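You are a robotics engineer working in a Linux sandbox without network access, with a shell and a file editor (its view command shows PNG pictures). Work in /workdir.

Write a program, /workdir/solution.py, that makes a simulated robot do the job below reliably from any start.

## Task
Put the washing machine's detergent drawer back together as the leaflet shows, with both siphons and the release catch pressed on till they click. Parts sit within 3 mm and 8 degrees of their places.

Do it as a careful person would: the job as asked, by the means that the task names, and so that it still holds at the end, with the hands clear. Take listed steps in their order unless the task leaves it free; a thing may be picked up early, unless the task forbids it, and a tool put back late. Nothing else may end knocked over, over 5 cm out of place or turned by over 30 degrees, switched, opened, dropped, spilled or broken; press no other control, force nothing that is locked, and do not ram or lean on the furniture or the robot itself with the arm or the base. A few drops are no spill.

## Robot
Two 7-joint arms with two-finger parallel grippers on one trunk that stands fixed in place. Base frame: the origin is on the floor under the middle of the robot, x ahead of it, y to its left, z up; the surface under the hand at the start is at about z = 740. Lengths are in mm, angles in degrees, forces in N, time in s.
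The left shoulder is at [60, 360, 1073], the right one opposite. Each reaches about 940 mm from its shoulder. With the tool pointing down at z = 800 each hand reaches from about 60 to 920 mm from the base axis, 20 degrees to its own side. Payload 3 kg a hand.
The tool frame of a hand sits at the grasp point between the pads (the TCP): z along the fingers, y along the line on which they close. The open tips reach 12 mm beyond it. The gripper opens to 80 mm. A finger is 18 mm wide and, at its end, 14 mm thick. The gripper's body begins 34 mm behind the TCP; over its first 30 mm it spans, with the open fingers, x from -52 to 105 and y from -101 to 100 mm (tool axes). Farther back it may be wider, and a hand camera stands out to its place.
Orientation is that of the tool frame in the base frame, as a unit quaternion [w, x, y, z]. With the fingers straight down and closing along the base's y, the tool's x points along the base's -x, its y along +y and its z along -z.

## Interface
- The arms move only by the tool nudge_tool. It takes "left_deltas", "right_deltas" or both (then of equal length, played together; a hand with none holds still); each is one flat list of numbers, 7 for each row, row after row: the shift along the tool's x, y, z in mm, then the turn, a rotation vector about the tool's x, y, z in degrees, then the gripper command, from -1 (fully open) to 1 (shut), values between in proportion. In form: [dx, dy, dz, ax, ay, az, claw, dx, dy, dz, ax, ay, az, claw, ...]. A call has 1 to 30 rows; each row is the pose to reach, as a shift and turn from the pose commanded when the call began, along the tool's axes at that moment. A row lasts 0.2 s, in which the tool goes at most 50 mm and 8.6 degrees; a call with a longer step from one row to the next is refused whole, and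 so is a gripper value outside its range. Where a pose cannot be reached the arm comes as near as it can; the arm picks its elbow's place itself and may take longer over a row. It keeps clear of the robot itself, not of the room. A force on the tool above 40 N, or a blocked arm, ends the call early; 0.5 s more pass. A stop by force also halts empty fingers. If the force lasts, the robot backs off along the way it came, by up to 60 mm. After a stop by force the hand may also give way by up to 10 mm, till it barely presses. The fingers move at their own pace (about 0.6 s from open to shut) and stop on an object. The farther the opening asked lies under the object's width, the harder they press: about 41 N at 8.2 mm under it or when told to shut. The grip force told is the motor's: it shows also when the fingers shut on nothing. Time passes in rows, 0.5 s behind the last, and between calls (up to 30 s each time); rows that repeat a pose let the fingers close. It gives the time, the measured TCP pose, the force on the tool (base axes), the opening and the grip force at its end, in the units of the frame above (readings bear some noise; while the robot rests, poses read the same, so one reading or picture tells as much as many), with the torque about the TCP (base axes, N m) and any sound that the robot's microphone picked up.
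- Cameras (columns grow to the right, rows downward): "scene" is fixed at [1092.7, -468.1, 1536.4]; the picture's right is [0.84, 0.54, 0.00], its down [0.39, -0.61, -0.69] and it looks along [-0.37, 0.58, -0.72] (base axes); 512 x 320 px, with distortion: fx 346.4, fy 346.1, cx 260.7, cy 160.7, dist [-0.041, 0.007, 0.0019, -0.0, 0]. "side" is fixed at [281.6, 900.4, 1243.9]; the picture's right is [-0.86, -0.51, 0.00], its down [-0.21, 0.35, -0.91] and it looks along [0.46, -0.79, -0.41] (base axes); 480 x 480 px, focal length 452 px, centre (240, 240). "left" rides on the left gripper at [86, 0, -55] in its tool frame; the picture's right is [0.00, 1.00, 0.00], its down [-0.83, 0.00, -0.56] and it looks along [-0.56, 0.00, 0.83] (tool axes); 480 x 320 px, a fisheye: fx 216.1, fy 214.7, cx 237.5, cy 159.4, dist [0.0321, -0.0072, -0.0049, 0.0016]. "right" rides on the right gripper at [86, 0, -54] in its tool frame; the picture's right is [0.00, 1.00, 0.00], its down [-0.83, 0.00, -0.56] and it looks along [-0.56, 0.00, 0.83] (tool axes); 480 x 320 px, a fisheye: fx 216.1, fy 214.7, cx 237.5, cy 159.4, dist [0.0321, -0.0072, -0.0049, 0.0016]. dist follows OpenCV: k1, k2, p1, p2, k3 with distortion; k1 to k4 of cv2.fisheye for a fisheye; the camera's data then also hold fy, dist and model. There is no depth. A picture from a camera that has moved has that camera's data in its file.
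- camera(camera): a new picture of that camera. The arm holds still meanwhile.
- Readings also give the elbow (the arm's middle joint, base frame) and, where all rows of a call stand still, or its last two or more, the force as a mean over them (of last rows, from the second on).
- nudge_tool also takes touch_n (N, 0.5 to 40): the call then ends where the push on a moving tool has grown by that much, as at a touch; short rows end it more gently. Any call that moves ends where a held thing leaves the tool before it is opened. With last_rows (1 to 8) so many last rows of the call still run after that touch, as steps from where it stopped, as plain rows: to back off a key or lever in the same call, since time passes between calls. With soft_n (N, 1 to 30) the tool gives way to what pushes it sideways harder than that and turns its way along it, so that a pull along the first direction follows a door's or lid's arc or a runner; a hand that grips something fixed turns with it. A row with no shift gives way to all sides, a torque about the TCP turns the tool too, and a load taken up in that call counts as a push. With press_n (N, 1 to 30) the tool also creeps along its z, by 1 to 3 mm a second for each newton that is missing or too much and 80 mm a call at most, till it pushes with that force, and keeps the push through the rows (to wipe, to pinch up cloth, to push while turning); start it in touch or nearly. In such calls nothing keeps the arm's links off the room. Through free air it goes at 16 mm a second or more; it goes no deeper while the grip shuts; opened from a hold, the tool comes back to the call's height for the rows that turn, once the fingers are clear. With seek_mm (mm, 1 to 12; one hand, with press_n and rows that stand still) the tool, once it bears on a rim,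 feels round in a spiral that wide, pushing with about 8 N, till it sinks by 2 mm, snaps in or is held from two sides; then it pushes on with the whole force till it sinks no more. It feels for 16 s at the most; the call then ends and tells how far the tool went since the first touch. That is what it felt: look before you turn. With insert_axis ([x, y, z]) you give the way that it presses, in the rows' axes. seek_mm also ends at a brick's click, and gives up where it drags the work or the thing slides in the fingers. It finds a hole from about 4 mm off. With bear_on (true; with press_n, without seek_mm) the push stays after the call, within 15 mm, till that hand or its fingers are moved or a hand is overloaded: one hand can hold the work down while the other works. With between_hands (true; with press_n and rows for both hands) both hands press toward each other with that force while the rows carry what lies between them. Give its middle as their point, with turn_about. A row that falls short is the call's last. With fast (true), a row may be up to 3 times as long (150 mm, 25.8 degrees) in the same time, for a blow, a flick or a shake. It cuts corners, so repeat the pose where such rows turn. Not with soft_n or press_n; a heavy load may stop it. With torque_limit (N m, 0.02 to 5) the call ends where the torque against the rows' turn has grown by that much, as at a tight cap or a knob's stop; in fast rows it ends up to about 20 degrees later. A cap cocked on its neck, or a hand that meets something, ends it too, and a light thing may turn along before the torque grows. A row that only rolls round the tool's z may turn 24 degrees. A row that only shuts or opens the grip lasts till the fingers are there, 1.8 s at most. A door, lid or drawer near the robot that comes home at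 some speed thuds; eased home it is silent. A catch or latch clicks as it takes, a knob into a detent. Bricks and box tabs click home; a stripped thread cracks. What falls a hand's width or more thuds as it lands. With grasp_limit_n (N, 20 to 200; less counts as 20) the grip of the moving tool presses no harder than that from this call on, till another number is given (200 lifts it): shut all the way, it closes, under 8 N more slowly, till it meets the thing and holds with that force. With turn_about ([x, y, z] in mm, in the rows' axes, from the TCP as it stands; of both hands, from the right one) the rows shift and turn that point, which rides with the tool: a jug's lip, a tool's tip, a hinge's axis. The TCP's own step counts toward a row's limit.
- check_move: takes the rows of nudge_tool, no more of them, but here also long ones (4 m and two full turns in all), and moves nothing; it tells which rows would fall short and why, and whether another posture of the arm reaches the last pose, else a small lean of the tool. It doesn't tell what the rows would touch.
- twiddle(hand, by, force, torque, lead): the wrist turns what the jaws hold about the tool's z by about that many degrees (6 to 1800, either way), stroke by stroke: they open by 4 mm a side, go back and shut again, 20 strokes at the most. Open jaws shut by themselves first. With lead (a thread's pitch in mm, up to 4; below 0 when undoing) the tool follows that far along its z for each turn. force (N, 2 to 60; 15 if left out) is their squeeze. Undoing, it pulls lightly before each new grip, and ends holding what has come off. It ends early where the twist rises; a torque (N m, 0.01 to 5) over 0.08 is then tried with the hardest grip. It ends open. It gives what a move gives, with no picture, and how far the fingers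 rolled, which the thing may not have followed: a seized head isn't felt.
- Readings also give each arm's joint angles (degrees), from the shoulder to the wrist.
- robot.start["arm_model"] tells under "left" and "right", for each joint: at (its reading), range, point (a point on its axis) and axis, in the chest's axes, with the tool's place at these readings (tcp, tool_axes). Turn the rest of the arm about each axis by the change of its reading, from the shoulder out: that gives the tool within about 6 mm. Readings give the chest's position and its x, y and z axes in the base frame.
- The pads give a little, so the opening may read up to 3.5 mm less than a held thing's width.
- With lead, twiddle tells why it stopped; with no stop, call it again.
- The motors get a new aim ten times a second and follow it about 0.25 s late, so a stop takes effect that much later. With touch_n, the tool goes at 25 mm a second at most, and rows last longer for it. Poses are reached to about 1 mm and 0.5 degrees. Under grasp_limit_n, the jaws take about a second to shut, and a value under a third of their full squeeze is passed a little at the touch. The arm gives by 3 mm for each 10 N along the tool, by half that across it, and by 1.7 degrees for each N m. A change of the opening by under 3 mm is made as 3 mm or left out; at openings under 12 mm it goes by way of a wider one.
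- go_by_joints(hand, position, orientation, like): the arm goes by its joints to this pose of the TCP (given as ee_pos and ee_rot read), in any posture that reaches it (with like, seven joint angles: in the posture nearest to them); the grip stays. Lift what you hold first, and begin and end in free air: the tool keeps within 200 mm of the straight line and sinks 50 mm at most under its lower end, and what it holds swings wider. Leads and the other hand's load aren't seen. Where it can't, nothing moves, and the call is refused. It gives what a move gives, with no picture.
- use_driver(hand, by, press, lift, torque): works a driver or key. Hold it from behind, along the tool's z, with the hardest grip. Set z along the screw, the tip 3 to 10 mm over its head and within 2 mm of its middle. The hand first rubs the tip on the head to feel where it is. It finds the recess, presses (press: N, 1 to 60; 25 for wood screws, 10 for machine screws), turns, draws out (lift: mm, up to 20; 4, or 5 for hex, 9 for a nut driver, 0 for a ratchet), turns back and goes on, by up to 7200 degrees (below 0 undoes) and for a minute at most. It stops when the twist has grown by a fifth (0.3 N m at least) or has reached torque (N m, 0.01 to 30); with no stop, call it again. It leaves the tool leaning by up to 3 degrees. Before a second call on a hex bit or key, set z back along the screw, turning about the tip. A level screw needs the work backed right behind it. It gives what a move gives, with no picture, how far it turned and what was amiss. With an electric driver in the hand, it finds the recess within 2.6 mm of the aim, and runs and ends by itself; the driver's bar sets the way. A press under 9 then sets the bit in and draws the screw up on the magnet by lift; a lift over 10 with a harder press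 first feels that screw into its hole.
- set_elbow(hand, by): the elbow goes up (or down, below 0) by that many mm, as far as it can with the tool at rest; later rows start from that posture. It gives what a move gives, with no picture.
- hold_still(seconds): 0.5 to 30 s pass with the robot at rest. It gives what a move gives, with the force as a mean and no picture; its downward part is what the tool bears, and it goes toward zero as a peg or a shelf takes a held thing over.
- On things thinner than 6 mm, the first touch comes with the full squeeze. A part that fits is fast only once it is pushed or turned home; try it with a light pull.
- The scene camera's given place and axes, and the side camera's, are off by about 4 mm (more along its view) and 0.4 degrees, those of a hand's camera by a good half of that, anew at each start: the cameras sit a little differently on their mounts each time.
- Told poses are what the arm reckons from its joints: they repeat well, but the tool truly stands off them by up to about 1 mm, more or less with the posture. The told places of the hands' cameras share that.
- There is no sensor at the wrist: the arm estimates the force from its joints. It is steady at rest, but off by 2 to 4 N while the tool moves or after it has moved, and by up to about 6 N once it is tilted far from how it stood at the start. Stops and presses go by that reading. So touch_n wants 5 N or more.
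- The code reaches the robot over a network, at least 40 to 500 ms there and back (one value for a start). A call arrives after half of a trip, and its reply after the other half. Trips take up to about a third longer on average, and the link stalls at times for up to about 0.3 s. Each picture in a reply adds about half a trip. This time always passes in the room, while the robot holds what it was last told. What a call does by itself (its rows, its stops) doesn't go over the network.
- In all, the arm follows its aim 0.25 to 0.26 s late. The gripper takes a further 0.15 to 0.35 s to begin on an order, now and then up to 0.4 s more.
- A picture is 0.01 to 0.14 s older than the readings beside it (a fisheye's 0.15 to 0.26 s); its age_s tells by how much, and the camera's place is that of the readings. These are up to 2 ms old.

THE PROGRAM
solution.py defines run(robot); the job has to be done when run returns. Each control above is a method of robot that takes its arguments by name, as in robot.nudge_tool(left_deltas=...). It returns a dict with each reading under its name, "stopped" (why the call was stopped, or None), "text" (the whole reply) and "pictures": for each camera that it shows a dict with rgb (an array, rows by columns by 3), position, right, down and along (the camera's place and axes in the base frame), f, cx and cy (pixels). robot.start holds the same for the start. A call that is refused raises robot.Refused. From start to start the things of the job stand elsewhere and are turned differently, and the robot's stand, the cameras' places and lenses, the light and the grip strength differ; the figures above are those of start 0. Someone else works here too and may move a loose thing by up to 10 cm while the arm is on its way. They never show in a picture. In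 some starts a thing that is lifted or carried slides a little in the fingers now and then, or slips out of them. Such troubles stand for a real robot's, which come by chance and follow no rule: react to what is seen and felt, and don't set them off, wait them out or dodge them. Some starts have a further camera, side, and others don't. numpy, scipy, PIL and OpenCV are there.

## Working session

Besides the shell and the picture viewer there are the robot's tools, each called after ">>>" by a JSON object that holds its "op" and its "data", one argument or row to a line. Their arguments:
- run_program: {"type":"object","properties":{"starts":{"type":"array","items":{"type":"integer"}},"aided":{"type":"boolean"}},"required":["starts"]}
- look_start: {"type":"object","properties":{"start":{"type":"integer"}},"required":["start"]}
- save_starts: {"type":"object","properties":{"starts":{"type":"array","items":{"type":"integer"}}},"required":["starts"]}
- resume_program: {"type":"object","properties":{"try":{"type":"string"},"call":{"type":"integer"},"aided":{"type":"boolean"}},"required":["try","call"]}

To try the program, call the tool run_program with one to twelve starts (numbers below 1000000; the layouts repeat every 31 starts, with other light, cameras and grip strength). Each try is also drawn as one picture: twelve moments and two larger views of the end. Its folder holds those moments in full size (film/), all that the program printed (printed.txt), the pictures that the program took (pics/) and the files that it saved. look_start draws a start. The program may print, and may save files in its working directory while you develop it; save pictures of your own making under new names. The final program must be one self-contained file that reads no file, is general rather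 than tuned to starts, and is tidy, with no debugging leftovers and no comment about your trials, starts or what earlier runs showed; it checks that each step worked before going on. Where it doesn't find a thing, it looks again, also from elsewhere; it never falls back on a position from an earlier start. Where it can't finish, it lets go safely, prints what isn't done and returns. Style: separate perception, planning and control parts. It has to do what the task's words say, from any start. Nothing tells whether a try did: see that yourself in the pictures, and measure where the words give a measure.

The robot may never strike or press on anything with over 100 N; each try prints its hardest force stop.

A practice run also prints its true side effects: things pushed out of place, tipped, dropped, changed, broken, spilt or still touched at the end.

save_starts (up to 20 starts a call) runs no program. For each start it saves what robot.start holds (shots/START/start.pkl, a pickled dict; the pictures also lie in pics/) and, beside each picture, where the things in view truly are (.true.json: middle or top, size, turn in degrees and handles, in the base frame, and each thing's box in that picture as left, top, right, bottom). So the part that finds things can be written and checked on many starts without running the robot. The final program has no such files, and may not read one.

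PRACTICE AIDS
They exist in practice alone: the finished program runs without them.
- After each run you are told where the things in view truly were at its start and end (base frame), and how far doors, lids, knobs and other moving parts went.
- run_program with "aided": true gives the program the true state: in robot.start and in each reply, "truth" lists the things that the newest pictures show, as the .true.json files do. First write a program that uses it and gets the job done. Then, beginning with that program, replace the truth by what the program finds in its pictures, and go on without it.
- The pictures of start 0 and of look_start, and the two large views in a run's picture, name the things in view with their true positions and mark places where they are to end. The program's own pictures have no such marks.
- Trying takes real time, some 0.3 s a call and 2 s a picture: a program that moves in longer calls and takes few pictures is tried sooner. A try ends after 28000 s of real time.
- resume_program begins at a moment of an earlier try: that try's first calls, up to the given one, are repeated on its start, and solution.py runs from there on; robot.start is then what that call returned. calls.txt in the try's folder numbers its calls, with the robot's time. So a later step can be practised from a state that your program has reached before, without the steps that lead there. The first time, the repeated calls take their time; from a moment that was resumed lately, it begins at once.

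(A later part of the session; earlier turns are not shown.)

```bash
cd /workdir && cat src/50_rig.py src/60_job.py
```

```text
# ======================================================================================
# Control
# ======================================================================================

class Rig:
    """The arms, the grippers and the hand cameras."""

    def __init__(self, robot):
        self.robot, self.reading = robot, robot.start
        chest = frame(np.transpose(robot.start["chest axes"]), robot.start["chest position"])
        self.arms = {hand: Arm(robot.start["arm_model"][hand], chest) for hand in HANDS}
        self.cameras = {hand: Camera(inverse(self.tool(hand)) @ told_pose(robot.start["pictures"][hand])) for hand in HANDS}
        self.aims = {hand: self.tool(hand) for hand in HANDS}
        self.asked = {hand: WIDEST for hand in HANDS}
        self.clicks = 0

    def tool(self, hand):
        w, x, y, z = self.reading[f"{hand}_ee_rot"]
        return frame(Rotation.from_quat([x, y, z, w]).as_matrix(), self.reading[f"{hand}_ee_pos"])

    def joints(self, hand):
        return np.array(self.reading[f"{hand}_joint angles"])

    def opening(self, hand):
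        return self.reading[f"{hand}_opening"]

    def force(self, hand):
        return np.array(self.reading[f"{hand}_contact_force"])

    def limbs(self, hand):
        """The hand and the links of one arm, as solids."""
        return [(gripper(self.opening(hand)), self.tool(hand)), *self.arms[hand].solids(self.joints(hand))]

    def _note(self, reply):
        self.reading = reply
        self.clicks += any(sound in str(reply.get("heard")) for sound in ("snap", "click"))
        return reply["stopped"]

    def play(self, hand, poses, **options):
        """Aims at the poses one after the other, one a row. Returns why it was stopped, if it was."""
        poses, claw = list(poses), 1 - 2 * self.asked[hand] / WIDEST
        while poses:
            back = inverse(self.aims[hand])
            rows = list(itertools.takewhile(lambda row: np.linalg.norm(row[3:]) < 160, (untwist(back @ p) for p in poses[:30])))
            deltas = [float(value) for row in rows for value in (*row, claw)]
            stop = self._note(self.robot.nudge_tool(**{f"{hand}_deltas": deltas}, **options))
            self.aims[hand], poses = self.tool(hand) if stop else poses[len(rows) - 1], poses[len(rows):]
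            if stop:
                return stop
        return None

    def follow(self, hand, legs, speed, **options):
        """Moves through free air at speed (mm/s), coming to rest at the end of each leg of poses."""
        astray = np.any(np.greater(apart(self.aims[hand], self.tool(hand)), (2.5, 1.2)))
        self.aims[hand] = between(self.aims[hand], self.tool(hand), 1 if astray else 0.4)
        rows = [self.aims[hand]]
        for leg in legs:
            path = [rows[-1], *leg]
            steps = np.array([untwist(inverse(a) @ b) for a, b in zip(path, path[1:])])
            lengths = np.maximum(np.linalg.norm(steps[:, :3], axis=1) / (0.2 * speed),
                                 np.linalg.norm(steps[:, 3:], axis=1) / min(7.5, 0.08 * speed))
            marks = np.r_[0, np.cumsum(lengths + 1e-6)]
            pace = np.r_[0.3, 0.7, np.ones(max(int(marks[-1]) - 1, 0)), 0.7, 0.3] if marks[-1] > 0.5 else np.ones(1)
            places = np.interp(np.cumsum(pace) / pace.sum() * marks[-1], marks, np.arange(len(path)))
            index = np.minimum(places.astype(int), len(steps) - 1)
            rows += [path[i] @ twist(steps[i] * (place - i)) for i, place in zip(index, places)]
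        return self.play(hand, rows[1:], **options)

    def lift(self, hand, height, speed, **options):
        """Raises the aim by height, or lowers it; this also works while the tool bears on something."""
        count = int(np.ceil(abs(height) / (0.2 * speed) + 1e-6))
        return self.play(hand, [raised(self.aims[hand], height * k / count) for k in range(1, count + 1)], **options)

    def settle(self, hand, goal, tip, tolerance=0.25):
        """Corrects the aim till the point tip, in the tool's frame, is where the pose goal has it."""
        for _ in range(6):
            error = untwist(inverse(self.tool(hand) @ shift(tip)) @ goal @ shift(tip))
            if np.linalg.norm((goal[:3, :3] @ error[:3])[:2]) < tolerance and np.linalg.norm(error[3:]) < 2 * tolerance:
                break
            self.play(hand, [self.aims[hand] @ shift(tip) @ twist(0.7 * np.clip(error, -4, 4)) @ shift(-tip)] * 2)

    def swing(self, hand, goal, joints):
        """Goes to the goal by the joints, ending in that posture. Returns why it was stopped or refused, if it was."""
        x, y, z, w = Rotation.from_matrix(goal[:3, :3]).as_quat().tolist()
        try:
            stop = self._note(self.robot.go_by_joints(hand=hand, position=goal[:3, 3].tolist(), orientation=[w, x, y, z],
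                                                      like=joints.tolist()))
        except self.robot.Refused as refusal:
            LAST.append(refusal)
            return "refused"
        self.aims[hand] = self.tool(hand) if stop else goal
        return stop

    def grip(self, hand, opening):
        self.asked[hand] = float(np.clip(opening, 0, WIDEST))
        self.play(hand, [self.aims[hand]] * 3)

    def rest(self, seconds=0.5):
        self._note(self.robot.hold_still(seconds=seconds))

    def look(self, hand):
        picture = self.robot.camera(camera=hand)["pictures"][hand]
        return View(picture, self.cameras[hand], self.limbs(hand)[:1] + self.limbs(opposite(hand)))


def alike(thing, pose, distance, angle):
    """Whether a thing is within that distance and angle of a pose."""
    return np.all(np.less(apart(pose @ shift(thing.shape.middle), thing.pose @ shift(thing.shape.middle)), (distance, angle)))


class Job:
    """Finds the things, brings the shell within reach of both hands and fits the parts one after the other."""
    HOVER = 45.0
    ATTEMPTS = 14
    SURVEY = ((700, 380, 65), (730, 230, 0), (690, 80, -65), (480, 100, 0))
    POKES = ((0, 0), (0, 0), (0, 0.7), (0, -0.7), (0.8, 0), (-0.8, 0), (0.7, 1.3), (-0.7, -1.3), (-0.7, 1.3), (0.7, -1.3))

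    def __init__(self, robot):
        self.rig, self.scene = Rig(robot), Scene()
        self.planner = Planner(self.rig, self.scene)
        self.hold, self.last_seen = None, {}

    # Moving

    def move(self, hand, legs, speed, **options):
        """Follows legs of poses through what should be free air."""
        self.heed(hand, self.rig.follow(hand, legs, speed, **options))

    def heed(self, hand, stop):
        self.check_hold()
        if stop and "out of reach" not in stop:
            self.planner.shunned[hand].append(self.rig.tool(hand))
            raise Setback(f"the {hand} hand was stopped: {stop}")

    def reach(self, hand, goal):
        """Takes the first clear route to the goal that the robot accepts. Returns whether there was one."""
        hold = self.hold if self.hold and self.hold.hand == hand else None
        speed = 220 if hold is None else 80 if hold.thing is self.scene.shell else 160
        for path, joints in self.planner.routes(hand, goal, hold):
            if joints is None:
                self.move(hand, [path[:1], path[1:], [goal]], speed)
                return True
            self.move(hand, [path[:1]], speed)
            stop = self.rig.swing(hand, path[-1], joints)
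            if stop != "refused":
                self.heed(hand, stop)
                self.move(hand, [[goal]], speed)
                return True
        return False

    def travel(self, hand, goal):
        if max(apart(self.rig.tool(hand), goal)) > 2 and not self.reach(hand, goal):
            self.planner.shunned[hand].append(goal)
            raise Setback(f"there is no clear way for the {hand} hand")

    def park(self, hand):
        self.rig.asked[hand] = WIDEST
        self.travel(hand, Planner.PARKING[hand])

    def check_hold(self):
        """Notes where the held thing is now, or that the fingers have lost it."""
        if self.hold:
            hold = self.hold
            self.scene.put(hold.thing, self.rig.tool(hold.hand) @ hold.grasp)
            if self.rig.opening(hold.hand) < hold.width / 2:
                self.hold = None
                self.lose(hold.thing)
                raise Setback(f"the {hold.thing.name} slipped out of the fingers")

    def release(self):
        hold, self.hold = self.hold, None
        self.rig.grip(hold.hand, hold.width + 2 * PLAY - 2)
        self.move(hold.hand, [[raised(self.rig.aims[hold.hand], self.HOVER)]], 80)

    # Looking

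    def survey(self):
        """Pictures of the whole table from the hands that are free."""
        views, free = [], [hand for hand in HANDS if not (self.hold and self.hold.hand == hand)]
        for hand in reversed(free):
            self.park(hand)
        for hand in free:
            side = 1 if hand == "left" else -1
            views.append(self.rig.look(hand))
            for x, y, yaw in self.SURVEY:
                self.travel(hand, shift(x, side * y, 1010) @ turn(Z, -side * yaw) @ DOWN)
                views.append(self.rig.look(hand))
            self.park(hand)
        return views

    def peek(self, hand, points, distances, elevations, solids, dislike):
        """Takes the hand's camera to the best viewpoint for the points; dislike adds a cost for each eye."""
        tools, eyes, costs = self.planner.viewpoints(hand, points, distances, elevations, solids)
        costs = costs + dislike(eyes)
        self.rig.asked[hand] = WIDEST
        if not any(self.reach(hand, tools[k]) for k in np.argsort(costs)[:min(5, np.isfinite(costs).sum())]):
            raise Setback(f"the {hand} camera finds no viewpoint")

    def free_hand(self, place):
        if self.hold:
            return opposite(self.hold.hand)
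        hand = min(HANDS, key=lambda hand: np.linalg.norm(place - self.rig.arms[hand].shoulder))
        self.park(opposite(hand))
        return hand

    def lose(self, thing):
        self.last_seen[thing] = thing.middle
        self.scene.put(thing, None)

    def find(self, thing):
        """Looks for a lost thing: from two sides where it was last, then all over the table."""
        if thing in self.last_seen:
            place, views = np.r_[self.last_seen.pop(thing)[:2], TABLE + 20], []
            hand = self.free_hand(place)
            for _ in range(2):
                self.peek(hand, place + 60 * circle(6), (280, 340), (56, 70), self.scene.solids(),
                          lambda eyes: sum(-np.linalg.norm(eyes - view.eye, axis=1).clip(0, 250) / 50 for view in views))
                views.append(self.rig.look(hand))
            if self.scene.locate(thing, views, place, 160):
                return
        views = self.survey()
        for other in self.scene.things:
            if other not in self.scene.seated and not (self.hold and self.hold.thing is other):
                self.scene.locate(other, views)
        if thing.pose is None:
            raise Setback(f"the {thing.name} is not to be seen")

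    def confirm(self, thing, view):
        """Makes sure that a thing lies as believed, give or take a little."""
        before = thing.pose
        if not self.scene.track(thing, view):
            self.lose(thing)
            raise Setback(f"the {thing.name} is not where it was")
        if not alike(thing, before, 8, 12):
            raise Setback(f"the {thing.name} lies otherwise than it seemed")

    def inspect(self, part):
        """Looks closely at a part till it is clear which way round it lies."""
        hand, eyes_before = self.free_hand(part.middle), []
        while part.facing < 0.7 and len(eyes_before) < 3:
            axis = part.pose[:3, 2]
            self.peek(hand, part.middle + part.shape.radius * circle(4) / 2, (170, 210, 270), (30, 42, 56, 70), self.scene.solids(part),
                      lambda eyes: -5 * np.abs(unit(eyes - part.middle) @ axis)
                      + sum(4 * np.exp(-np.linalg.norm(eyes - eye, axis=1) / 100) for eye in eyes_before))
            view = self.rig.look(hand)
            eyes_before.append(view.eye)
            if not self.scene.track(part, view):
                self.lose(part)
                raise Setback(f"the {part.name} is not where it was")

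    # Handling

    def pick(self, thing):
        rig = self.rig
        hold, thing.pose = self.planner.choose_grasp(thing)
        hand, tool = hold.hand, inverse(hold.grasp)
        self.park(opposite(hand))
        rig.asked[hand] = self.planner.opening(hold)
        self.travel(hand, raised(thing.pose @ tool, self.HOVER))
        for last_time in (False, True):
            self.confirm(thing, rig.look(hand))
            self.move(hand, [[raised(thing.pose @ tool, self.HOVER - 10)]], 60)
            self.move(hand, [[thing.pose @ tool]], 25, touch_n=12)
            before = thing.pose
            if last_time or (self.scene.track(thing, rig.look(hand)) and alike(thing, before, 4, 8)):
                break
            self.move(hand, [[raised(rig.aims[hand], self.HOVER)]], 60)
            if not alike(thing, before, 30, 30):
                raise Setback(f"the {thing.name} lies otherwise than it seemed")
        rig.settle(hand, thing.pose @ tool, np.zeros(3), 0.7)
        rig.grip(hand, 0)
        if not max(hold.width - 3.8, hold.width / 2) < rig.opening(hand) < hold.width + 2.5:
            rig.grip(hand, hold.width + 2 * PLAY)
            self.lose(thing)
            raise Setback(f"the fingers missed the {thing.name}")
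        hold.grasp = inverse(rig.tool(hand)) @ thing.pose
        hold.grasp[1, 3] -= apply(hold.grasp, tool[:3, 3])[1]
        self.hold = hold

    def put_down(self, pose):
        rig, hold = self.rig, self.hold
        hand, thing, height = hold.hand, hold.thing, 5 if hold.thing is self.scene.shell else 18
        self.travel(hand, raised(pose, height) @ inverse(hold.grasp))
        self.scene.gauge(hold, rig.tool(hand), [rig.look(hand)])
        self.move(hand, [[raised(pose, 4) @ inverse(hold.grasp)]], 25)
        stop = rig.lift(hand, -6, 10)
        for _ in range(6):
            if stop or self.lag(hand) > 2.5:
                break
            stop = rig.lift(hand, -2.5, 12)
        self.relax(hand)
        self.check_hold()
        self.release()
        self.scene.put(thing, pose)
        self.confirm(thing, rig.look(hand))

    def lag(self, hand):
        """How far the tool is held up above its aim."""
        return self.rig.tool(hand)[2, 3] - self.rig.aims[hand][2, 3]

    def relax(self, hand):
        if self.lag(hand) > 1:
            self.rig.lift(hand, self.lag(hand) - 0.5, 20)

    def line_up(self, seat, height, offset=(0, 0)):
        """Measures the held part and the shell from both hands, then sets the part at a height over its seat."""
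        rig, hold, scene = self.rig, self.hold, self.scene
        if not scene.gauge(hold, rig.tool(hold.hand), [rig.look(hold.hand), rig.look(opposite(hold.hand))]):
            self.move(hold.hand, [[raised(rig.tool(hold.hand), 80)]], 80)
            self.lose(scene.shell)
            raise Setback(f"the shell and the {hold.thing.name} don't show clearly")
        goal = scene.shell.pose @ shift(*offset, height) @ seat @ inverse(hold.grasp)
        self.move(hold.hand, [[raised(goal, max(0, rig.tool(hold.hand)[2, 3] - goal[2, 3]))], [goal]], 20)
        return goal

    def enter(self, seat):
        """Gets the held part's lower end into its guides."""
        rig, hold = self.rig, self.hold
        self.line_up(seat, hold.thing.entry + 6)
        for offset in self.POKES:
            goal = self.line_up(seat, hold.thing.entry + 2.5, offset)
            rig.settle(hold.hand, goal, hold.grasp[:3, 3])
            free = self.lag(hold.hand)
            rig.lift(hold.hand, -8, 7)
            self.check_hold()
            if self.lag(hold.hand) - free < 2:
                return
            rig.lift(hold.hand, 10, 20)
        raise Setback(f"the {hold.thing.name} does not enter its guides")

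    def push_home(self, seat):
        """Slides the entered part down, and presses till it clicks or stops."""
        rig, hold = self.rig, self.hold
        hand, clicks = hold.hand, rig.clicks

        def height():
            return (inverse(self.scene.shell.pose @ seat) @ rig.tool(hand) @ hold.grasp)[2, 3]
        stop = rig.lift(hand, -height() - 1, 18)
        while not stop and rig.clicks == clicks and self.lag(hand) < (15 if hold.thing.clicks else 3 if height() < 1.5 else 9):
            stop = rig.lift(hand, -2.5, 12)
        self.relax(hand)
        self.check_hold()
        LAST.append(height())
        return rig.clicks > clicks if hold.thing.clicks else height() < 2

    def insert(self, pose):
        rig, hold, scene = self.rig, self.hold, self.scene
        part, hand, seat = hold.thing, hold.hand, inverse(scene.shell.pose) @ pose
        self.park(opposite(hand))
        self.travel(hand, raised(pose, part.entry + 18) @ inverse(hold.grasp))
        points = apply(part.pose, part.shape.edges[:: len(part.shape.edges) // 40, :3])
        own = unit((rig.tool(hand) @ rig.cameras[hand].told)[:3, 3] - part.middle)
        self.peek(opposite(hand), points - 15 * Z, (190, 230, 280, 340), (28, 40, 52), scene.solids(part),
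                  lambda eyes: 5 * (unit((eyes - part.middle)[:, :2]) @ unit(own[:2])) ** 2)
        try:
            self.enter(seat)
        except Setback:
            if self.hold:
                rig.lift(hand, 20, 20)
            raise
        felt = self.push_home(seat)
        self.release()
        misfit = scene.misfit(part, seat, [rig.look(hand), rig.look(opposite(hand))])
        seen = misfit and misfit[0] < (4 if felt else 2) and misfit[1] < 6
        if felt if part.clicks else seen:
            scene.seated[part] = seat
            scene.put(scene.shell, scene.shell.pose)
        elif misfit is None:
            self.lose(part)

    # The job

    def advance(self, thing):
        """Takes the next step with a thing: finds it, picks it up, or takes it to its next place."""
        for needed in (self.scene.shell, thing):
            if needed.pose is None:
                self.find(needed)
        if not self.hold:
            if thing.reversal is not None and thing.facing < 0.7:
                self.inspect(thing)
            self.pick(thing)
        pose, home = self.planner.choose_place(self.hold)
        if home:
            self.insert(pose)
        else:
            self.put_down(pose)

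    def persist(self, thing, done):
        for _ in range(self.ATTEMPTS):
            if done():
                break
            try:
                self.advance(thing)
            except Setback as setback:
                print(f"Setback: {setback}.")
        return done()

    def run(self):
        scene = self.scene
        scene.chart(self.survey())
        self.persist(scene.shell, lambda: scene.shell.pose is not None and not self.hold and not self.planner.worth_moving_shell())
        for part in scene.parts:
            if not self.persist(part, lambda: part in scene.seated):
                break
        if self.hold:
            self.release()
        for hand in HANDS:
            self.park(hand)
        missing = [part.name for part in scene.parts if part not in scene.seated]
        print(f"Not fitted: {', '.join(missing)}." if missing else "The drawer is put together.")


def run(robot):
    Job(robot).run()
```

```bash
cd /workdir && cat dev/lib.py dev/dbg.py dev/hooks.py dev/pl.py dev/stats.py dev/score.py dev/mock.py mk.sh lg; ls runs | tail -15; ls
```

```text
import glob,pickle,sys,os
os.environ.setdefault('OPENBLAS_NUM_THREADS','1')
sys.path+=['/workdir','/workdir/dev']
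_src=''.join(open(f).read() for f in sorted(glob.glob('/workdir/src/[0-9]*.py')))
open('/workdir/tmp/all.py','w').write(_src)
exec(compile(_src,'/workdir/tmp/all.py','exec'))
from sheet import sheet
def toolpose(d,h):
    q=d[h+'_ee_rot']; return frame(Rotation.from_quat([q[1],q[2],q[3],q[0]]).as_matrix(),d[h+'_ee_pos'])
CAM=frame(np.array([[0,1,0],[-0.8267,0,-0.5625],[-0.5625,0,0.8267]]).T,(86,0,-54.5))
def newmounts(): return {'left':Camera(frame(CAM[:3,:3],(84.96,-1.74,-55.76))),'right':Camera(frame(CAM[:3,:3],(85.43,-0.25,-53.68)))}
def load(run,tag='',mounts=None):
    mounts=mounts or newmounts(); V=[]
    for f in sorted(glob.glob(f'/workdir/runs/{run}*/snap_*{tag}*.pkl')):
        d=pickle.load(open(f,'rb')); h=d['cam']
        v=View(d['pictures'][h],mounts[h],[(gripper(d[k+'_opening']),toolpose(d,k)) for k in('left','right')]); v.data=d; v.hand=h; V.append(v)
    return V
def virt(v,t,half,n,items=(),others=(),gamma=0.8,up=Z):
    t=np.asarray(t,float); c=v.pose[:3,3]; a=unit(t-c); ex=unit(np.cross(a,up)); ey=np.cross(a,ex)
    hw,hh=half if isinstance(half,tuple) else (half,half); res=2*hw/n
    u,w=np.meshgrid(np.arange(-hw,hw,res),np.arange(-hh,hh,res))
    px=v.project(t+u[...,None]*ex+w[...,None]*ey)[0].astype(np.float32)
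    im=cv2.remap(v.rgb[...,::-1].copy(),px,None,cv2.INTER_CUBIC); im=(255*(im/255.)**gamma).astype(np.uint8)
    for k,(shape,pose) in enumerate(items):
        p=apply(pose,shape.outline(apply(inverse(pose),c))[0]); p=p[v.sees(p,[*others,*(x for j,x in enumerate(items) if j!=k)])]
        q=(p-c)/((p-c)@a)[:,None]*np.linalg.norm(t-c)
        for x,y in zip((q@ex+hw)/res,(q@ey+hh)/res): cv2.circle(im,(int(round(x*4)),int(round(y*4))),4,[(0,0,255),(255,0,255),(0,255,0)][k%3],-1,cv2.LINE_AA,2)
    return im
def save(name,ims,cols,labels=None): cv2.imwrite(f'/workdir/tmp/{name}.png',sheet(ims,cols,labels if labels is not None else list(range(len(ims)))))
def dims(bodyviews,span=2,others=()):
    """linear solve for face offsets; bodyviews: list of (Unknown, views)"""
    sh=bodyviews[0][0].shape; nb=len(sh.boxes); n=6*nb+7*len(sh.cylinders)
    A=np.eye(n)/3**2; b=np.zeros(n)
    for body,views in bodyviews:
      for v in views:
        t=edge_terms(body,v,others,span)
        if t is None: continue
        off,cl,jb,_,idx,_=t; E=sh.edges[idx]; m=jb[:,:3]@body.tail[:3,:3]; J=np.zeros((len(off),n))
        for i,e in enumerate(E):
            o=int(e[13])
            if o<0: continue
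            if o<nb:
                for nn in (e[6:9],e[9:12]):
                    ax=int(np.abs(nn).argmax()); J[i,6*o+2*ax+(nn[ax]>0)]=m[i,ax]
            else:
                k=6*nb+7*(o-nb); J[i,k:k+2]=m[i,:2]
                if not e[6:9].any(): J[i,k+2]=np.linalg.norm(m[i])
                else:
                    J[i,k+3+(e[8]>0)]=m[i,2]; c=sh.cylinders[o-nb]; rad=unit(np.r_[e[:2]-c[:2],0])
                    J[i,k+2 if rad@e[9:12]>0 else k+5+(e[8]>0)]=m[i]@rad
        w=cl/(1+(off/(0.5*span))**2)**2; A+=(J.T*w)@J; b+=(J.T*w)@off
    x=np.linalg.solve(A,b); s=np.sqrt(np.diag(np.linalg.inv(A)))
    f=lambda v,k: f'{v+x[k]:7.1f}'+(' ' if s[k]<.3 else '~' if s[k]<1 else '?')
    for o,bx in enumerate(sh.boxes): print('box',o,*[f(bx[k],6*o+k) for k in range(6)],'  d',np.round(x[6*o:6*o+6],1))
    for o,c in enumerate(sh.cylinders): print('cyl',o,*[f(c[k],6*nb+7*o+k) for k in range(7)])
np.set_printoptions(suppress=True,precision=2,linewidth=170)
_d=open('/workdir/dev/dbg.py').read(); exec(_d[_d.index('def tpose'):])
from truth import truth
def startviews(i):
    d=pickle.load(open(f'/workdir/shots/{i}/start.pkl','rb')); m=newmounts(); V=[]
    for h in ('left','right'):
        v=View(d['pictures'][h],m[h],[(gripper(d[k+'_opening']),toolpose(d,k)) for k in('left','right')]); v.data=d; v.hand=h; V.append(v)
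    return V
class FakeRobot:
    def __init__(s,i): s.start=pickle.load(open(f'/workdir/shots/{i%31}/start.pkl','rb'))
def snap(run,n,cams):
    d=pickle.load(open(glob.glob(f'/workdir/runs/{run}/snap_{n:03d}_*.pkl')[0],'rb')); h=d['cam']
    v=View(d['pictures'][h],cams[h],[(gripper(d[k+'_opening']),toolpose(d,k)) for k in('left','right')]); v.data=d; v.hand=h; v.n=n; return v
def state(run,n):
    """scene and cameras as they were at the last advance before snap n"""
    call=pickle.load(open(glob.glob(f'/workdir/runs/{run}/snap_{n:03d}_*.pkl')[0],'rb'))['call']
    fs=sorted(glob.glob(f'/workdir/runs/{run}/state_*.pkl')); f=[x for x in fs if int(x[-8:-4])<call][-1]
    return unstate(pickle.load(open(f,'rb')))
def unstate(s):
    sc=_SC; cams=newmounts()
    for t in [*sc.things,sc.leaflet]: t.pose=s['poses'][t.name]
    for t in sc.things: t.facing=s['facing'][t.name]
    sc.by={t.name:t for t in sc.things}; sc.seated={sc.by[k]:v for k,v in s['seated'].items()}; sc.low,sc.high=s['low'],s['high']
    for h in cams: cams[h].mount.__dict__.update(s['mounts'][h]); cams[h].told=cams[h].mount.tail; cams[h].table_tints=list(s['tints'][h])
    sc.hold=s['hold']
    return sc,cams
_SC=Scene()
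def recall(f):
    '''scene, method name and arguments of a recorded perception call'''
    c=pickle.load(open(f,'rb')); sc,cams=unstate(c['state']); run=f.split('/')[-2]; links=[l[2] for l in _ARM.links]
    def dec(x):
        if x[0]=='T': return sc.by[x[1]]
        if x[0]=='H': return Hold(x[1],sc.by[x[2]],x[3],x[4])
        if x[0]=='L': return [dec(y) for y in x[1]]
        if x[0]=='V':
            v=snap(run,x[1],cams); d=v.data; v.limbs=list(zip([gripper(d[v.hand+'_opening']),gripper(d[opposite(v.hand)+'_opening']),*links],x[2])); v.truth={t['name']:t for t in d.get('truth',[])}; return v
        return x[1]
    return sc,c['name'],[dec(x) for x in c['args']]
def calls(run,name='',n=None): return sorted(glob.glob(f'/workdir/runs/{run}/call_{"*" if n is None else "%03d"%n}_{name}*.pkl'))
_ARM=Rig(FakeRobot(0)).arms['left']
NAMES={'shell':'detergent drawer shell','blue siphon':'blue siphon','green siphon':'green siphon','cover':'siphon cover','release catch':'release catch','sieve':'fluff sieve','gate':'liquid gate','basket':'tab basket','front panel':'front panel','block':'slotted block'}
def over(v,items,others=(),k=2):
    im=cv2.resize(v.rgb[...,::-1],None,fx=k,fy=k,interpolation=cv2.INTER_CUBIC)
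    for j,(shape,pose) in enumerate(items):
        p=apply(pose,shape.outline(apply(inverse(pose),v.eye))[0]); p=p[v.sees(p,others)]
        for x,y in (v.project(p)[0]+.5)*k-.5: cv2.circle(im,(int(round(x*4)),int(round(y*4))),4,[(0,0,255),(0,255,0),(255,0,255)][j%3],-1,cv2.LINE_AA,2)
    return im
def charted(r):
    c=pickle.load(open('/workdir/tmp/charts.pkl','rb'))[r]; V=load(r)[:len(c['own'])]; sc=Scene()
    for v,o,m in zip(V,c['own'],c['mount']): v.own.delta=o; v.mount.delta=m
    for t in [*sc.things,sc.leaflet]: t.pose=c['poses'][t.name]
    sc.by={t.name:t for t in sc.things}; sc.low,sc.high=c['low'],c['high']
    return sc,V
RUNS=[f'011_start{i}' for i in range(31,42)]+['009_start19','009_start27','012_start34','012_start36','012_start51']


# ---- development aids ----
import pickle as _pk, time as _tm
_LOG=open('log.txt','w'); _N=[0]; _T0=_tm.time()
def log(*a):
    print(*a,file=_LOG,flush=True)
class _Spy:
    def __init__(s,r): s.r=r; s.start=r.start; s.Refused=r.Refused; s.n=0; s.last=r.start; s.truth={}; s.see(r.start)
    def see(s,rep):
        for t in rep.get('truth',[]): s.truth[t['name']]=t
    def __getattr__(s,name):
        def f(**k):
            try: rep=getattr(s.r,name)(**k)
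            except s.Refused as e: log('!! REFUSED',name,e); raise
            s.n+=1; s.see(rep)
            if name=='camera':
                d=dict(s.last); d.update(rep); d.pop('arm_model',None); d['cam']=k['camera']; d['call']=s.n
                _pk.dump(d,open(f'snap_{_N[0]:03d}_.pkl','wb')); log(f'  [{s.n}] snap {_N[0]} {k["camera"]}'); _N[0]+=1
            elif name=='check_move': log(f'  [{s.n}] check',rep['text'][:160])
            else:
                s.last=rep; h=k.get('hand') or ('left' if 'left_deltas' in k else 'right' if 'right_deltas' in k else getattr(s,'h','left')); s.h=h
                extra=[l for l in rep['text'].split('\n') if not l.startswith(('t:','left_','right_','chest','left joints','right joints'))]
                log(f'  [{s.n}] t={rep["t"]} {name[:5]} {h[0]} n={len(k.get(h+"_deltas",[]))//7}',{a:np.round(b).tolist() if a=='like' else b for a,b in k.items() if 'deltas' not in a and a not in('hand','position','orientation')} or '',rep[h+'_ee_pos'],'F',rep[h+'_contact_force'],'o',rep[h+'_opening'],'q',[round(x) for x in rep[h+'_joint angles']],*extra)
            return rep
        return f
np.set_printoptions(suppress=True,precision=2,linewidth=170)
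def tpose(t):
    n=t['name']; P=shift(t['centre'][0],t['centre'][1],t['foot_top_z'][0])@turn(Z,t['yaw'])
    if 'shell' in n: return SHELL,P@shift(6,0,0),np.eye(4)
    if 'cover' in n: return COVER,P,np.eye(4)
    if 'siphon' in n: return SIPHON,P,shift(14.5,0,9.5)@turn(Y,-90)
    if 'panel' in n: return PANEL,P@shift(1.5,0,0),np.eye(4)
    return {'release catch':CATCH,'liquid gate':PLATE,'fluff sieve':PLATE,'tab basket':BASKET,'slotted block':BLOCK}[n],P,np.eye(4)
NAMES={'shell':'detergent drawer shell','blue siphon':'blue siphon','green siphon':'green siphon','cover':'siphon cover','release catch':'release catch','sieve':'fluff sieve','gate':'liquid gate','basket':'tab basket','front panel':'front panel','block':'slotted block'}
def _fmt(x):
    if isinstance(x,Guess): return f'<{x.evidence:.0f} c{x.contrast:.2f} e{x.edges:.2f}>'
    if isinstance(x,Thing): return x.name
    if isinstance(x,Hold): return f'Hold({x.hand} {x.thing.name} w{x.width})'
    if isinstance(x,np.ndarray) and x.shape==(4,4): return f'[{x[0,3]:.1f} {x[1,3]:.1f} {x[2,3]:.1f} y{heading(x[:3,0]):.1f} t{np.degrees(np.arccos(np.clip(x[2,2],-1,1))):.1f}]'
    if isinstance(x,(list,tuple)): return '('+' '.join(_fmt(y) for y in x)+')'
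    if isinstance(x,View): return f'v{getattr(x,"n","")}'
    if isinstance(x,(float,np.floating)): return f'{x:.2f}'
    if callable(x): return 'f'
    return str(x)
def _err(th):
    T=_ROBOT.truth.get(NAMES.get(th.name))
    if T is None or th.pose is None: return ''
    return f' err {th.middle-T["centre"]} tilt {T["tilt"]}'
_C=[0]
def _state(job): return dict(poses={t.name:t.pose for t in [*job.scene.things,job.scene.leaflet]},facing={t.name:t.facing for t in job.scene.things},seated={t.name:s for t,s in job.scene.seated.items()},low=job.scene.low,high=job.scene.high,mounts={h:dict(c.mount.__dict__) for h,c in job.rig.cameras.items()},tints={h:c.table_tints for h,c in job.rig.cameras.items()},hold=job.hold and (job.hold.hand,job.hold.thing.name,job.hold.grasp,job.hold.width),asked=job.rig.asked)
def _wrap(cls,name,before=False):
    f=getattr(cls,name)
    def g(self,*a,**k):
        if before: log(f'== {name}',_fmt(a))
        t=_tm.process_time(); LAST.clear()
        if cls is Scene and name!='chart':
            def enc(x): return ('T',x.name) if isinstance(x,Thing) else ('H',x.hand,x.thing.name,x.grasp,x.width) if isinstance(x,Hold) else ('V',x.n,[(gripper,l[1]) and l[1] for l in x.limbs]) if isinstance(x,View) else ('L',[enc(y) for y in x]) if isinstance(x,list) else ('X',x)
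            _pk.dump(dict(name=name,args=[enc(x) for x in a],state=_state(_JOB)),open(f'call_{_N[0]-1:03d}_{name}_{_C[0]:03d}.pkl','wb')); _C[0]+=1
        try: r=f(self,*a,**k)
        except Setback as e:
            if name=='advance': log('!! SETBACK',e)
            raise
        th=next((x.thing if isinstance(x,Hold) else x for x in a if isinstance(x,(Thing,Hold))),None)
        if not before or name=='push_home': log(f'-- {name}',_fmt(a[:3]) if cls is not Scene else _fmt([x for x in a if not isinstance(x,np.ndarray)]),'->',_fmt(r),_fmt(LAST) if LAST else '',(_fmt(th.pose)+_err(th)) if th and cls is Scene else '',f'{_tm.process_time()-t:.1f}s')
        return r
    setattr(cls,name,g)
for n in ('locate','track','gauge','misfit'): _wrap(Scene,n)
for n in ('choose_grasp','choose_place'): _wrap(Planner,n)
for n in ('advance','pick','put_down','insert','find','inspect','push_home','line_up'): _wrap(Job,n,True)
_look=Rig.look
def _look2(self,h):
    v=_look(self,h); v.n=_N[0]-1; return v
Rig.look=_look2
_run=run
def run(robot):
    global _ROBOT,_JOB
    _ROBOT=_Spy(robot); job=_JOB=Job(_ROBOT)
    _adv=job.advance
    def adv(th):
        _pk.dump(_state(job),open(f'state_{_ROBOT.n:04d}.pkl','wb'))
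        if not hasattr(job,'told'): job.told=1; log('mounts',[c.mount.base[:3,3] for c in job.rig.cameras.values()],[c.mount.delta for c in job.rig.cameras.values()],'room',job.scene.low,job.scene.high,_fmt(job.scene.leaflet.pose),*[t.name+_err(t)+'\n' for t in job.scene.things])
        _adv(th)
    job.advance=adv
    try: job.run()
    finally: log('cpu',_tm.process_time(),'wall',_tm.time()-_T0)
exec(open('/workdir/dev/lib.py').read())
import time
def planner(run,k=-1):
    f=sorted(glob.glob(f'/workdir/runs/{run}/state_*.pkl'))[k]; sc,cams=unstate(pickle.load(open(f,'rb')))
    rig=Rig(FakeRobot(int(run.split('start')[1]))); rig.reading=dict(rig.reading); pl=Planner(rig,sc)
    for h in HANDS: place(rig,h,Planner.PARKING[h],80)
    return pl
def place(rig,h,P,o=None):
    q=rig.arms[h].solve(P[None])[0][0]; x,y,z,w=Rotation.from_matrix(P[:3,:3]).as_quat()
    rig.reading.update({h+'_ee_pos':P[:3,3].copy(),h+'_ee_rot':[w,x,y,z],h+'_joint angles':q})
    if o is not None: rig.reading[h+'_opening']=o
    return q
def plan_view(sc,extra=(),k=0.55):
    im=np.full((int(850*k),int(1400*k),3),255,np.uint8)
    px=lambda p: np.round(np.c_[(700-p[:,1])*k,(1150-p[:,0])*k]).astype(np.int32)
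    cv2.rectangle(im,tuple(px(np.array([sc.low]))[0]),tuple(px(np.array([sc.high]))[0]),(200,220,240),-1)
    col={'pale':(120,120,120),'blue':(255,0,0),'green':(0,160,0),'sky':(255,200,100),'orange':(0,120,255),'purple':(160,0,160),'yellow':(0,200,220),'wood':(60,100,140),None:(0,0,0)}
    for s,p,t in [*sc.solids(),*extra]:
        for h in s.hulls: cv2.polylines(im,[cv2.convexHull(px(apply(p,h)))],True,col.get(t,(0,0,255)),1)
    for x in range(400,1101,100): cv2.putText(im,str(x),(0,int((1150-x)*k)),0,.35,(0,0,0))
    return im
def why(pl,th,pose):
    g=th.grasps; ob=pl.obstacles(th); tools=(pose@np.array(th.twins)[:,None]@g.tools).reshape(-1,4,4); w=np.tile(g.widths,th.fold)
    a=np.isfinite(slant(tools,w)); b=a.copy(); b[a]=(hand_blocks(tools[a],w[a]).gaps(ob)-HAND_GAPS).min(1)>0
    out=f'{len(tools)} slant {a.sum()} free {b.sum()}'
    for h in HANDS:
        if b.any():
            q,r=pl.rig.arms[h].solve(tools[b]); c=pl.strain(h,tools[b],w[b],ob); out+=f' | {h} ik {r.sum()} ok {np.isfinite(c).sum()} min {c.min():.1f}'
    return out
if __name__=='__main__':
    ims=[]
    for r in sys.argv[1:]:
        pl=planner(r); sc=pl.scene; th=next(p for p in sc.parts if p not in sc.seated)
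        print(r,th.name,th.middle,'leaflet',sc.leaflet.pose[:2,3],'\n  here',why(pl,th,th.pose),'\n  seat',why(pl,th,sc.shell.pose@th.seat)); ims.append(plan_view(sc))
    save('a',ims,min(2,len(ims)),sys.argv[1:])
import sys,glob,re,collections,numpy as np
np.set_printoptions(suppress=True,precision=1,linewidth=200)
R=collections.defaultdict(list)
for pat in sys.argv[1:]:
  for f in sorted(glob.glob(f'/workdir/runs/{pat}*/log.txt')):
    n=0; st=f.split('start')[1].split('/')[0]
    for l in open(f):
        if l.startswith('== insert'): n=0
        if l.startswith('== line_up'): n+=1
        m=re.match(r'-- push_home .* -> (\w+) \(([-\d.]+)\)',l)
        if m: felt,h=m[1],float(m[2])
        m=re.match(r'-- misfit \((.*?) \(v\d+ v\d+\)\) -> (None|\(([\d.]+) ([\d.]+)\)) \(\((.*?)\) \(\(([\d.]+)',l)
        if m and n:
            q=[float(x) for x in m[5].split()]
            R[m[1]].append((st,n-1,felt,h,float(m[3] or 99),float(m[4] or 99),float(m[6]),q[0]-max(q[2:]))); n=0
for k,v in R.items():
    a=np.array([x[3:] for x in v])
    print(k,len(v),'pokes',[(x[0],x[1]) for x in v if x[1]>1],'unfelt',[x[0] for x in v if x[2]!='True'],'h',a[:,0].min(),a[:,0].max(),'mis',np.sort(a[:,1])[-3:],np.sort(a[:,2])[-2:],'q',np.sort(a[:,3])[:2].tolist(),'lead',np.sort(a[:,4])[:2].round(2).tolist())
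"""score: end poses relative to the shell, from the last truths that the aided run saw"""
import sys,glob,re
for pat in sys.argv[1:]:
  for f in sorted(glob.glob(f'/workdir/runs/{pat}*/log.txt')):
    t=open(f).read(); F=[abs(float(x)) for m in re.findall(r' F \[(.*?)\]',t) for x in m.split(',')]
    print(f.split('/')[-2],'maxF',max(F),'stops',len(re.findall('stopped',t)),'setbacks',t.count('!! SETBACK'),re.findall(r'cpu ([\d]+)',t))
exec(open('/workdir/dev/lib.py').read())
import time
NAMES={'shell':'detergent drawer shell','blue siphon':'blue siphon','green siphon':'green siphon','cover':'siphon cover','release catch':'release catch','sieve':'fluff sieve','gate':'liquid gate','basket':'tab basket','front panel':'front panel','block':'slotted block'}
class Fake:
    def __init__(s,i): s.start=pickle.load(open(f'/workdir/shots/{i}/start.pkl','rb'))
def setup(i):
    rig=Rig(Fake(i)); rig.reading=dict(rig.reading); T=truth(i); sc=Scene()
    for th in [sc.shell,sc.block,*sc.parts]:
        if NAMES[th.name] in T: _,B,tail=tpose(T[NAMES[th.name]]); th.pose=B@tail
    if sc.block.pose is None:
        a,b=sc.parts[4].pose,sc.parts[5].pose
        if a is not None and b is not None: sc.block.pose=raised(between(a,b,.5),-6)
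    far=max(apply(t.pose,t.shape.corners)[:,0].max() for t in [sc.shell,*sc.parts] if t.pose is not None and abs(t.middle[1])<260)
    sc.leaflet.pose=shift(max(far+40,920),0,TABLE); sc.low,sc.high=np.array([400,-710.]),np.array([1100,710.])
    if os.path.exists(f'/workdir/tmp/room{i}.pkl'): sc.low,sc.high,sc.leaflet.pose=pickle.load(open(f'/workdir/tmp/room{i}.pkl','rb'))
    return rig,sc,Planner(rig,sc)
def put(rig,h,P,o=None):
    q=rig.arms[h].solve(P[None])[0][0]; x,y,z,w=Rotation.from_matrix(P[:3,:3]).as_quat()
    rig.reading.update({h+'_ee_pos':P[:3,3].copy(),h+'_ee_rot':[w,x,y,z],h+'_joint angles':q})
    if o is not None: rig.reading[h+'_opening']=o
    return q
def tilt(P): return np.degrees(np.arccos(np.clip(-P[2,2],-1,1)))
def park(h): return shift(400,430*(1 if h=='left' else -1),1040)@DOWN
def go(pl,h,P,hold=None):
    pl.rig.asked[h]=pl.rig.opening(h); r=next(pl.routes(h,P,hold),None)
    if r is None: raise Setback('no route '+h)
    top=max(p[2,3] for p in r[0]); return put(pl.rig,h,P),top+(0 if r[1] is None else 0.5)
def sim(i,verbose):
    rig,sc,pl=setup(i); out=[]; t0=time.time()
    for h in HANDS: put(rig,h,park(h))
    for th in [sc.shell,*sc.parts]:
        if th.pose is None: out.append(th.name+'?'); continue
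        try:
          for k in range(4):
            t=time.time()
            if th is sc.shell:
                poses,c=pl.shell_places()
                if apart(poses[0],th.pose)[0]<1: out.append('stay'); break
            hold,th.pose=pl.choose_grasp(th); h=hold.hand; G=th.pose@inverse(hold.grasp); P0=th.pose
            put(rig,opposite(h),park(opposite(h)),80); rig.reading[h+'_opening']=hold.width+11
            go(pl,h,raised(G,50)); q=put(rig,h,G,hold.width)
            pose,home=pl.choose_place(hold); S=pose@inverse(hold.grasp)
            q2,top=go(pl,h,raised(S,th.entry+14 if home else 5 if th is sc.shell else 15),hold)
            o=""; sc.put(th,rig.tool(h)@hold.grasp)
            if home:
                tools,eyes,c=pl.viewpoints(opposite(h),apply(raised(pose,th.entry+3),th.shape.corners[:8]),(200,260,340),(25,40,56))
                k=c.argmin(); o=f'obs {c[k]:.1f} {eyes[k]-pose[:3,3]}'; go(pl,opposite(h),tools[k]); go(pl,opposite(h),park(opposite(h)))
            put(rig,h,S); sc.put(th,pose)
            if home: sc.seated[th]=inverse(sc.shell.pose)@pose
            out.append(f'{th.name[:3]}{h[0].upper()}{tilt(G):.0f}/{tilt(S):.0f}'+('' if home else '~')+(f'({pose[0,3]:.0f},{pose[1,3]:.0f},{heading(pose[:3,0]):.0f} h{top-G[2,3]:.0f})' if th is sc.shell else ''))
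            if verbose: print(out[-1],P0[:3,3],'->',pose[:3,3],'w',hold.width,'q',q.round(),q2.round(),'top',round(top,1),o,f'{time.time()-t:.1f}s')
            if home or th is sc.shell: break
        except Setback as e: out.append(f'FAIL {th.name}: {e}')
    print(i,*out,f'{time.time()-t0:.0f}s',flush=True)
if __name__=='__main__':
    for a in sys.argv[2:]: sim(int(a),sys.argv[1]=='v')
#!/bin/bash
cd /workdir; cat src/[0-9]*.py dev/dbg.py dev/hooks.py > solution.py; cd tmp; python -c "exec(open('../solution.py').read())" && echo built
#!/bin/bash
# lg RUN [from] [to]: the log without the calls
grep -v "^  \[" /workdir/runs/$1/log.txt | sed 's/  */ /g; s/ [0-9.]*s$//' | cut -c1-${W:-230} | sed -n "${2:-1},${3:-9999}p"
013_start34
013_start36
013_start51
014_start62
014_start63
014_start64
014_start65
014_start66
014_start67
014_start68
014_start69
014_start70
014_start71
014_start72
014_start73
dev
lg
mk.sh
pics
runs
sheet.py
shots
solution.py
src
start0
tmp
up.py
```

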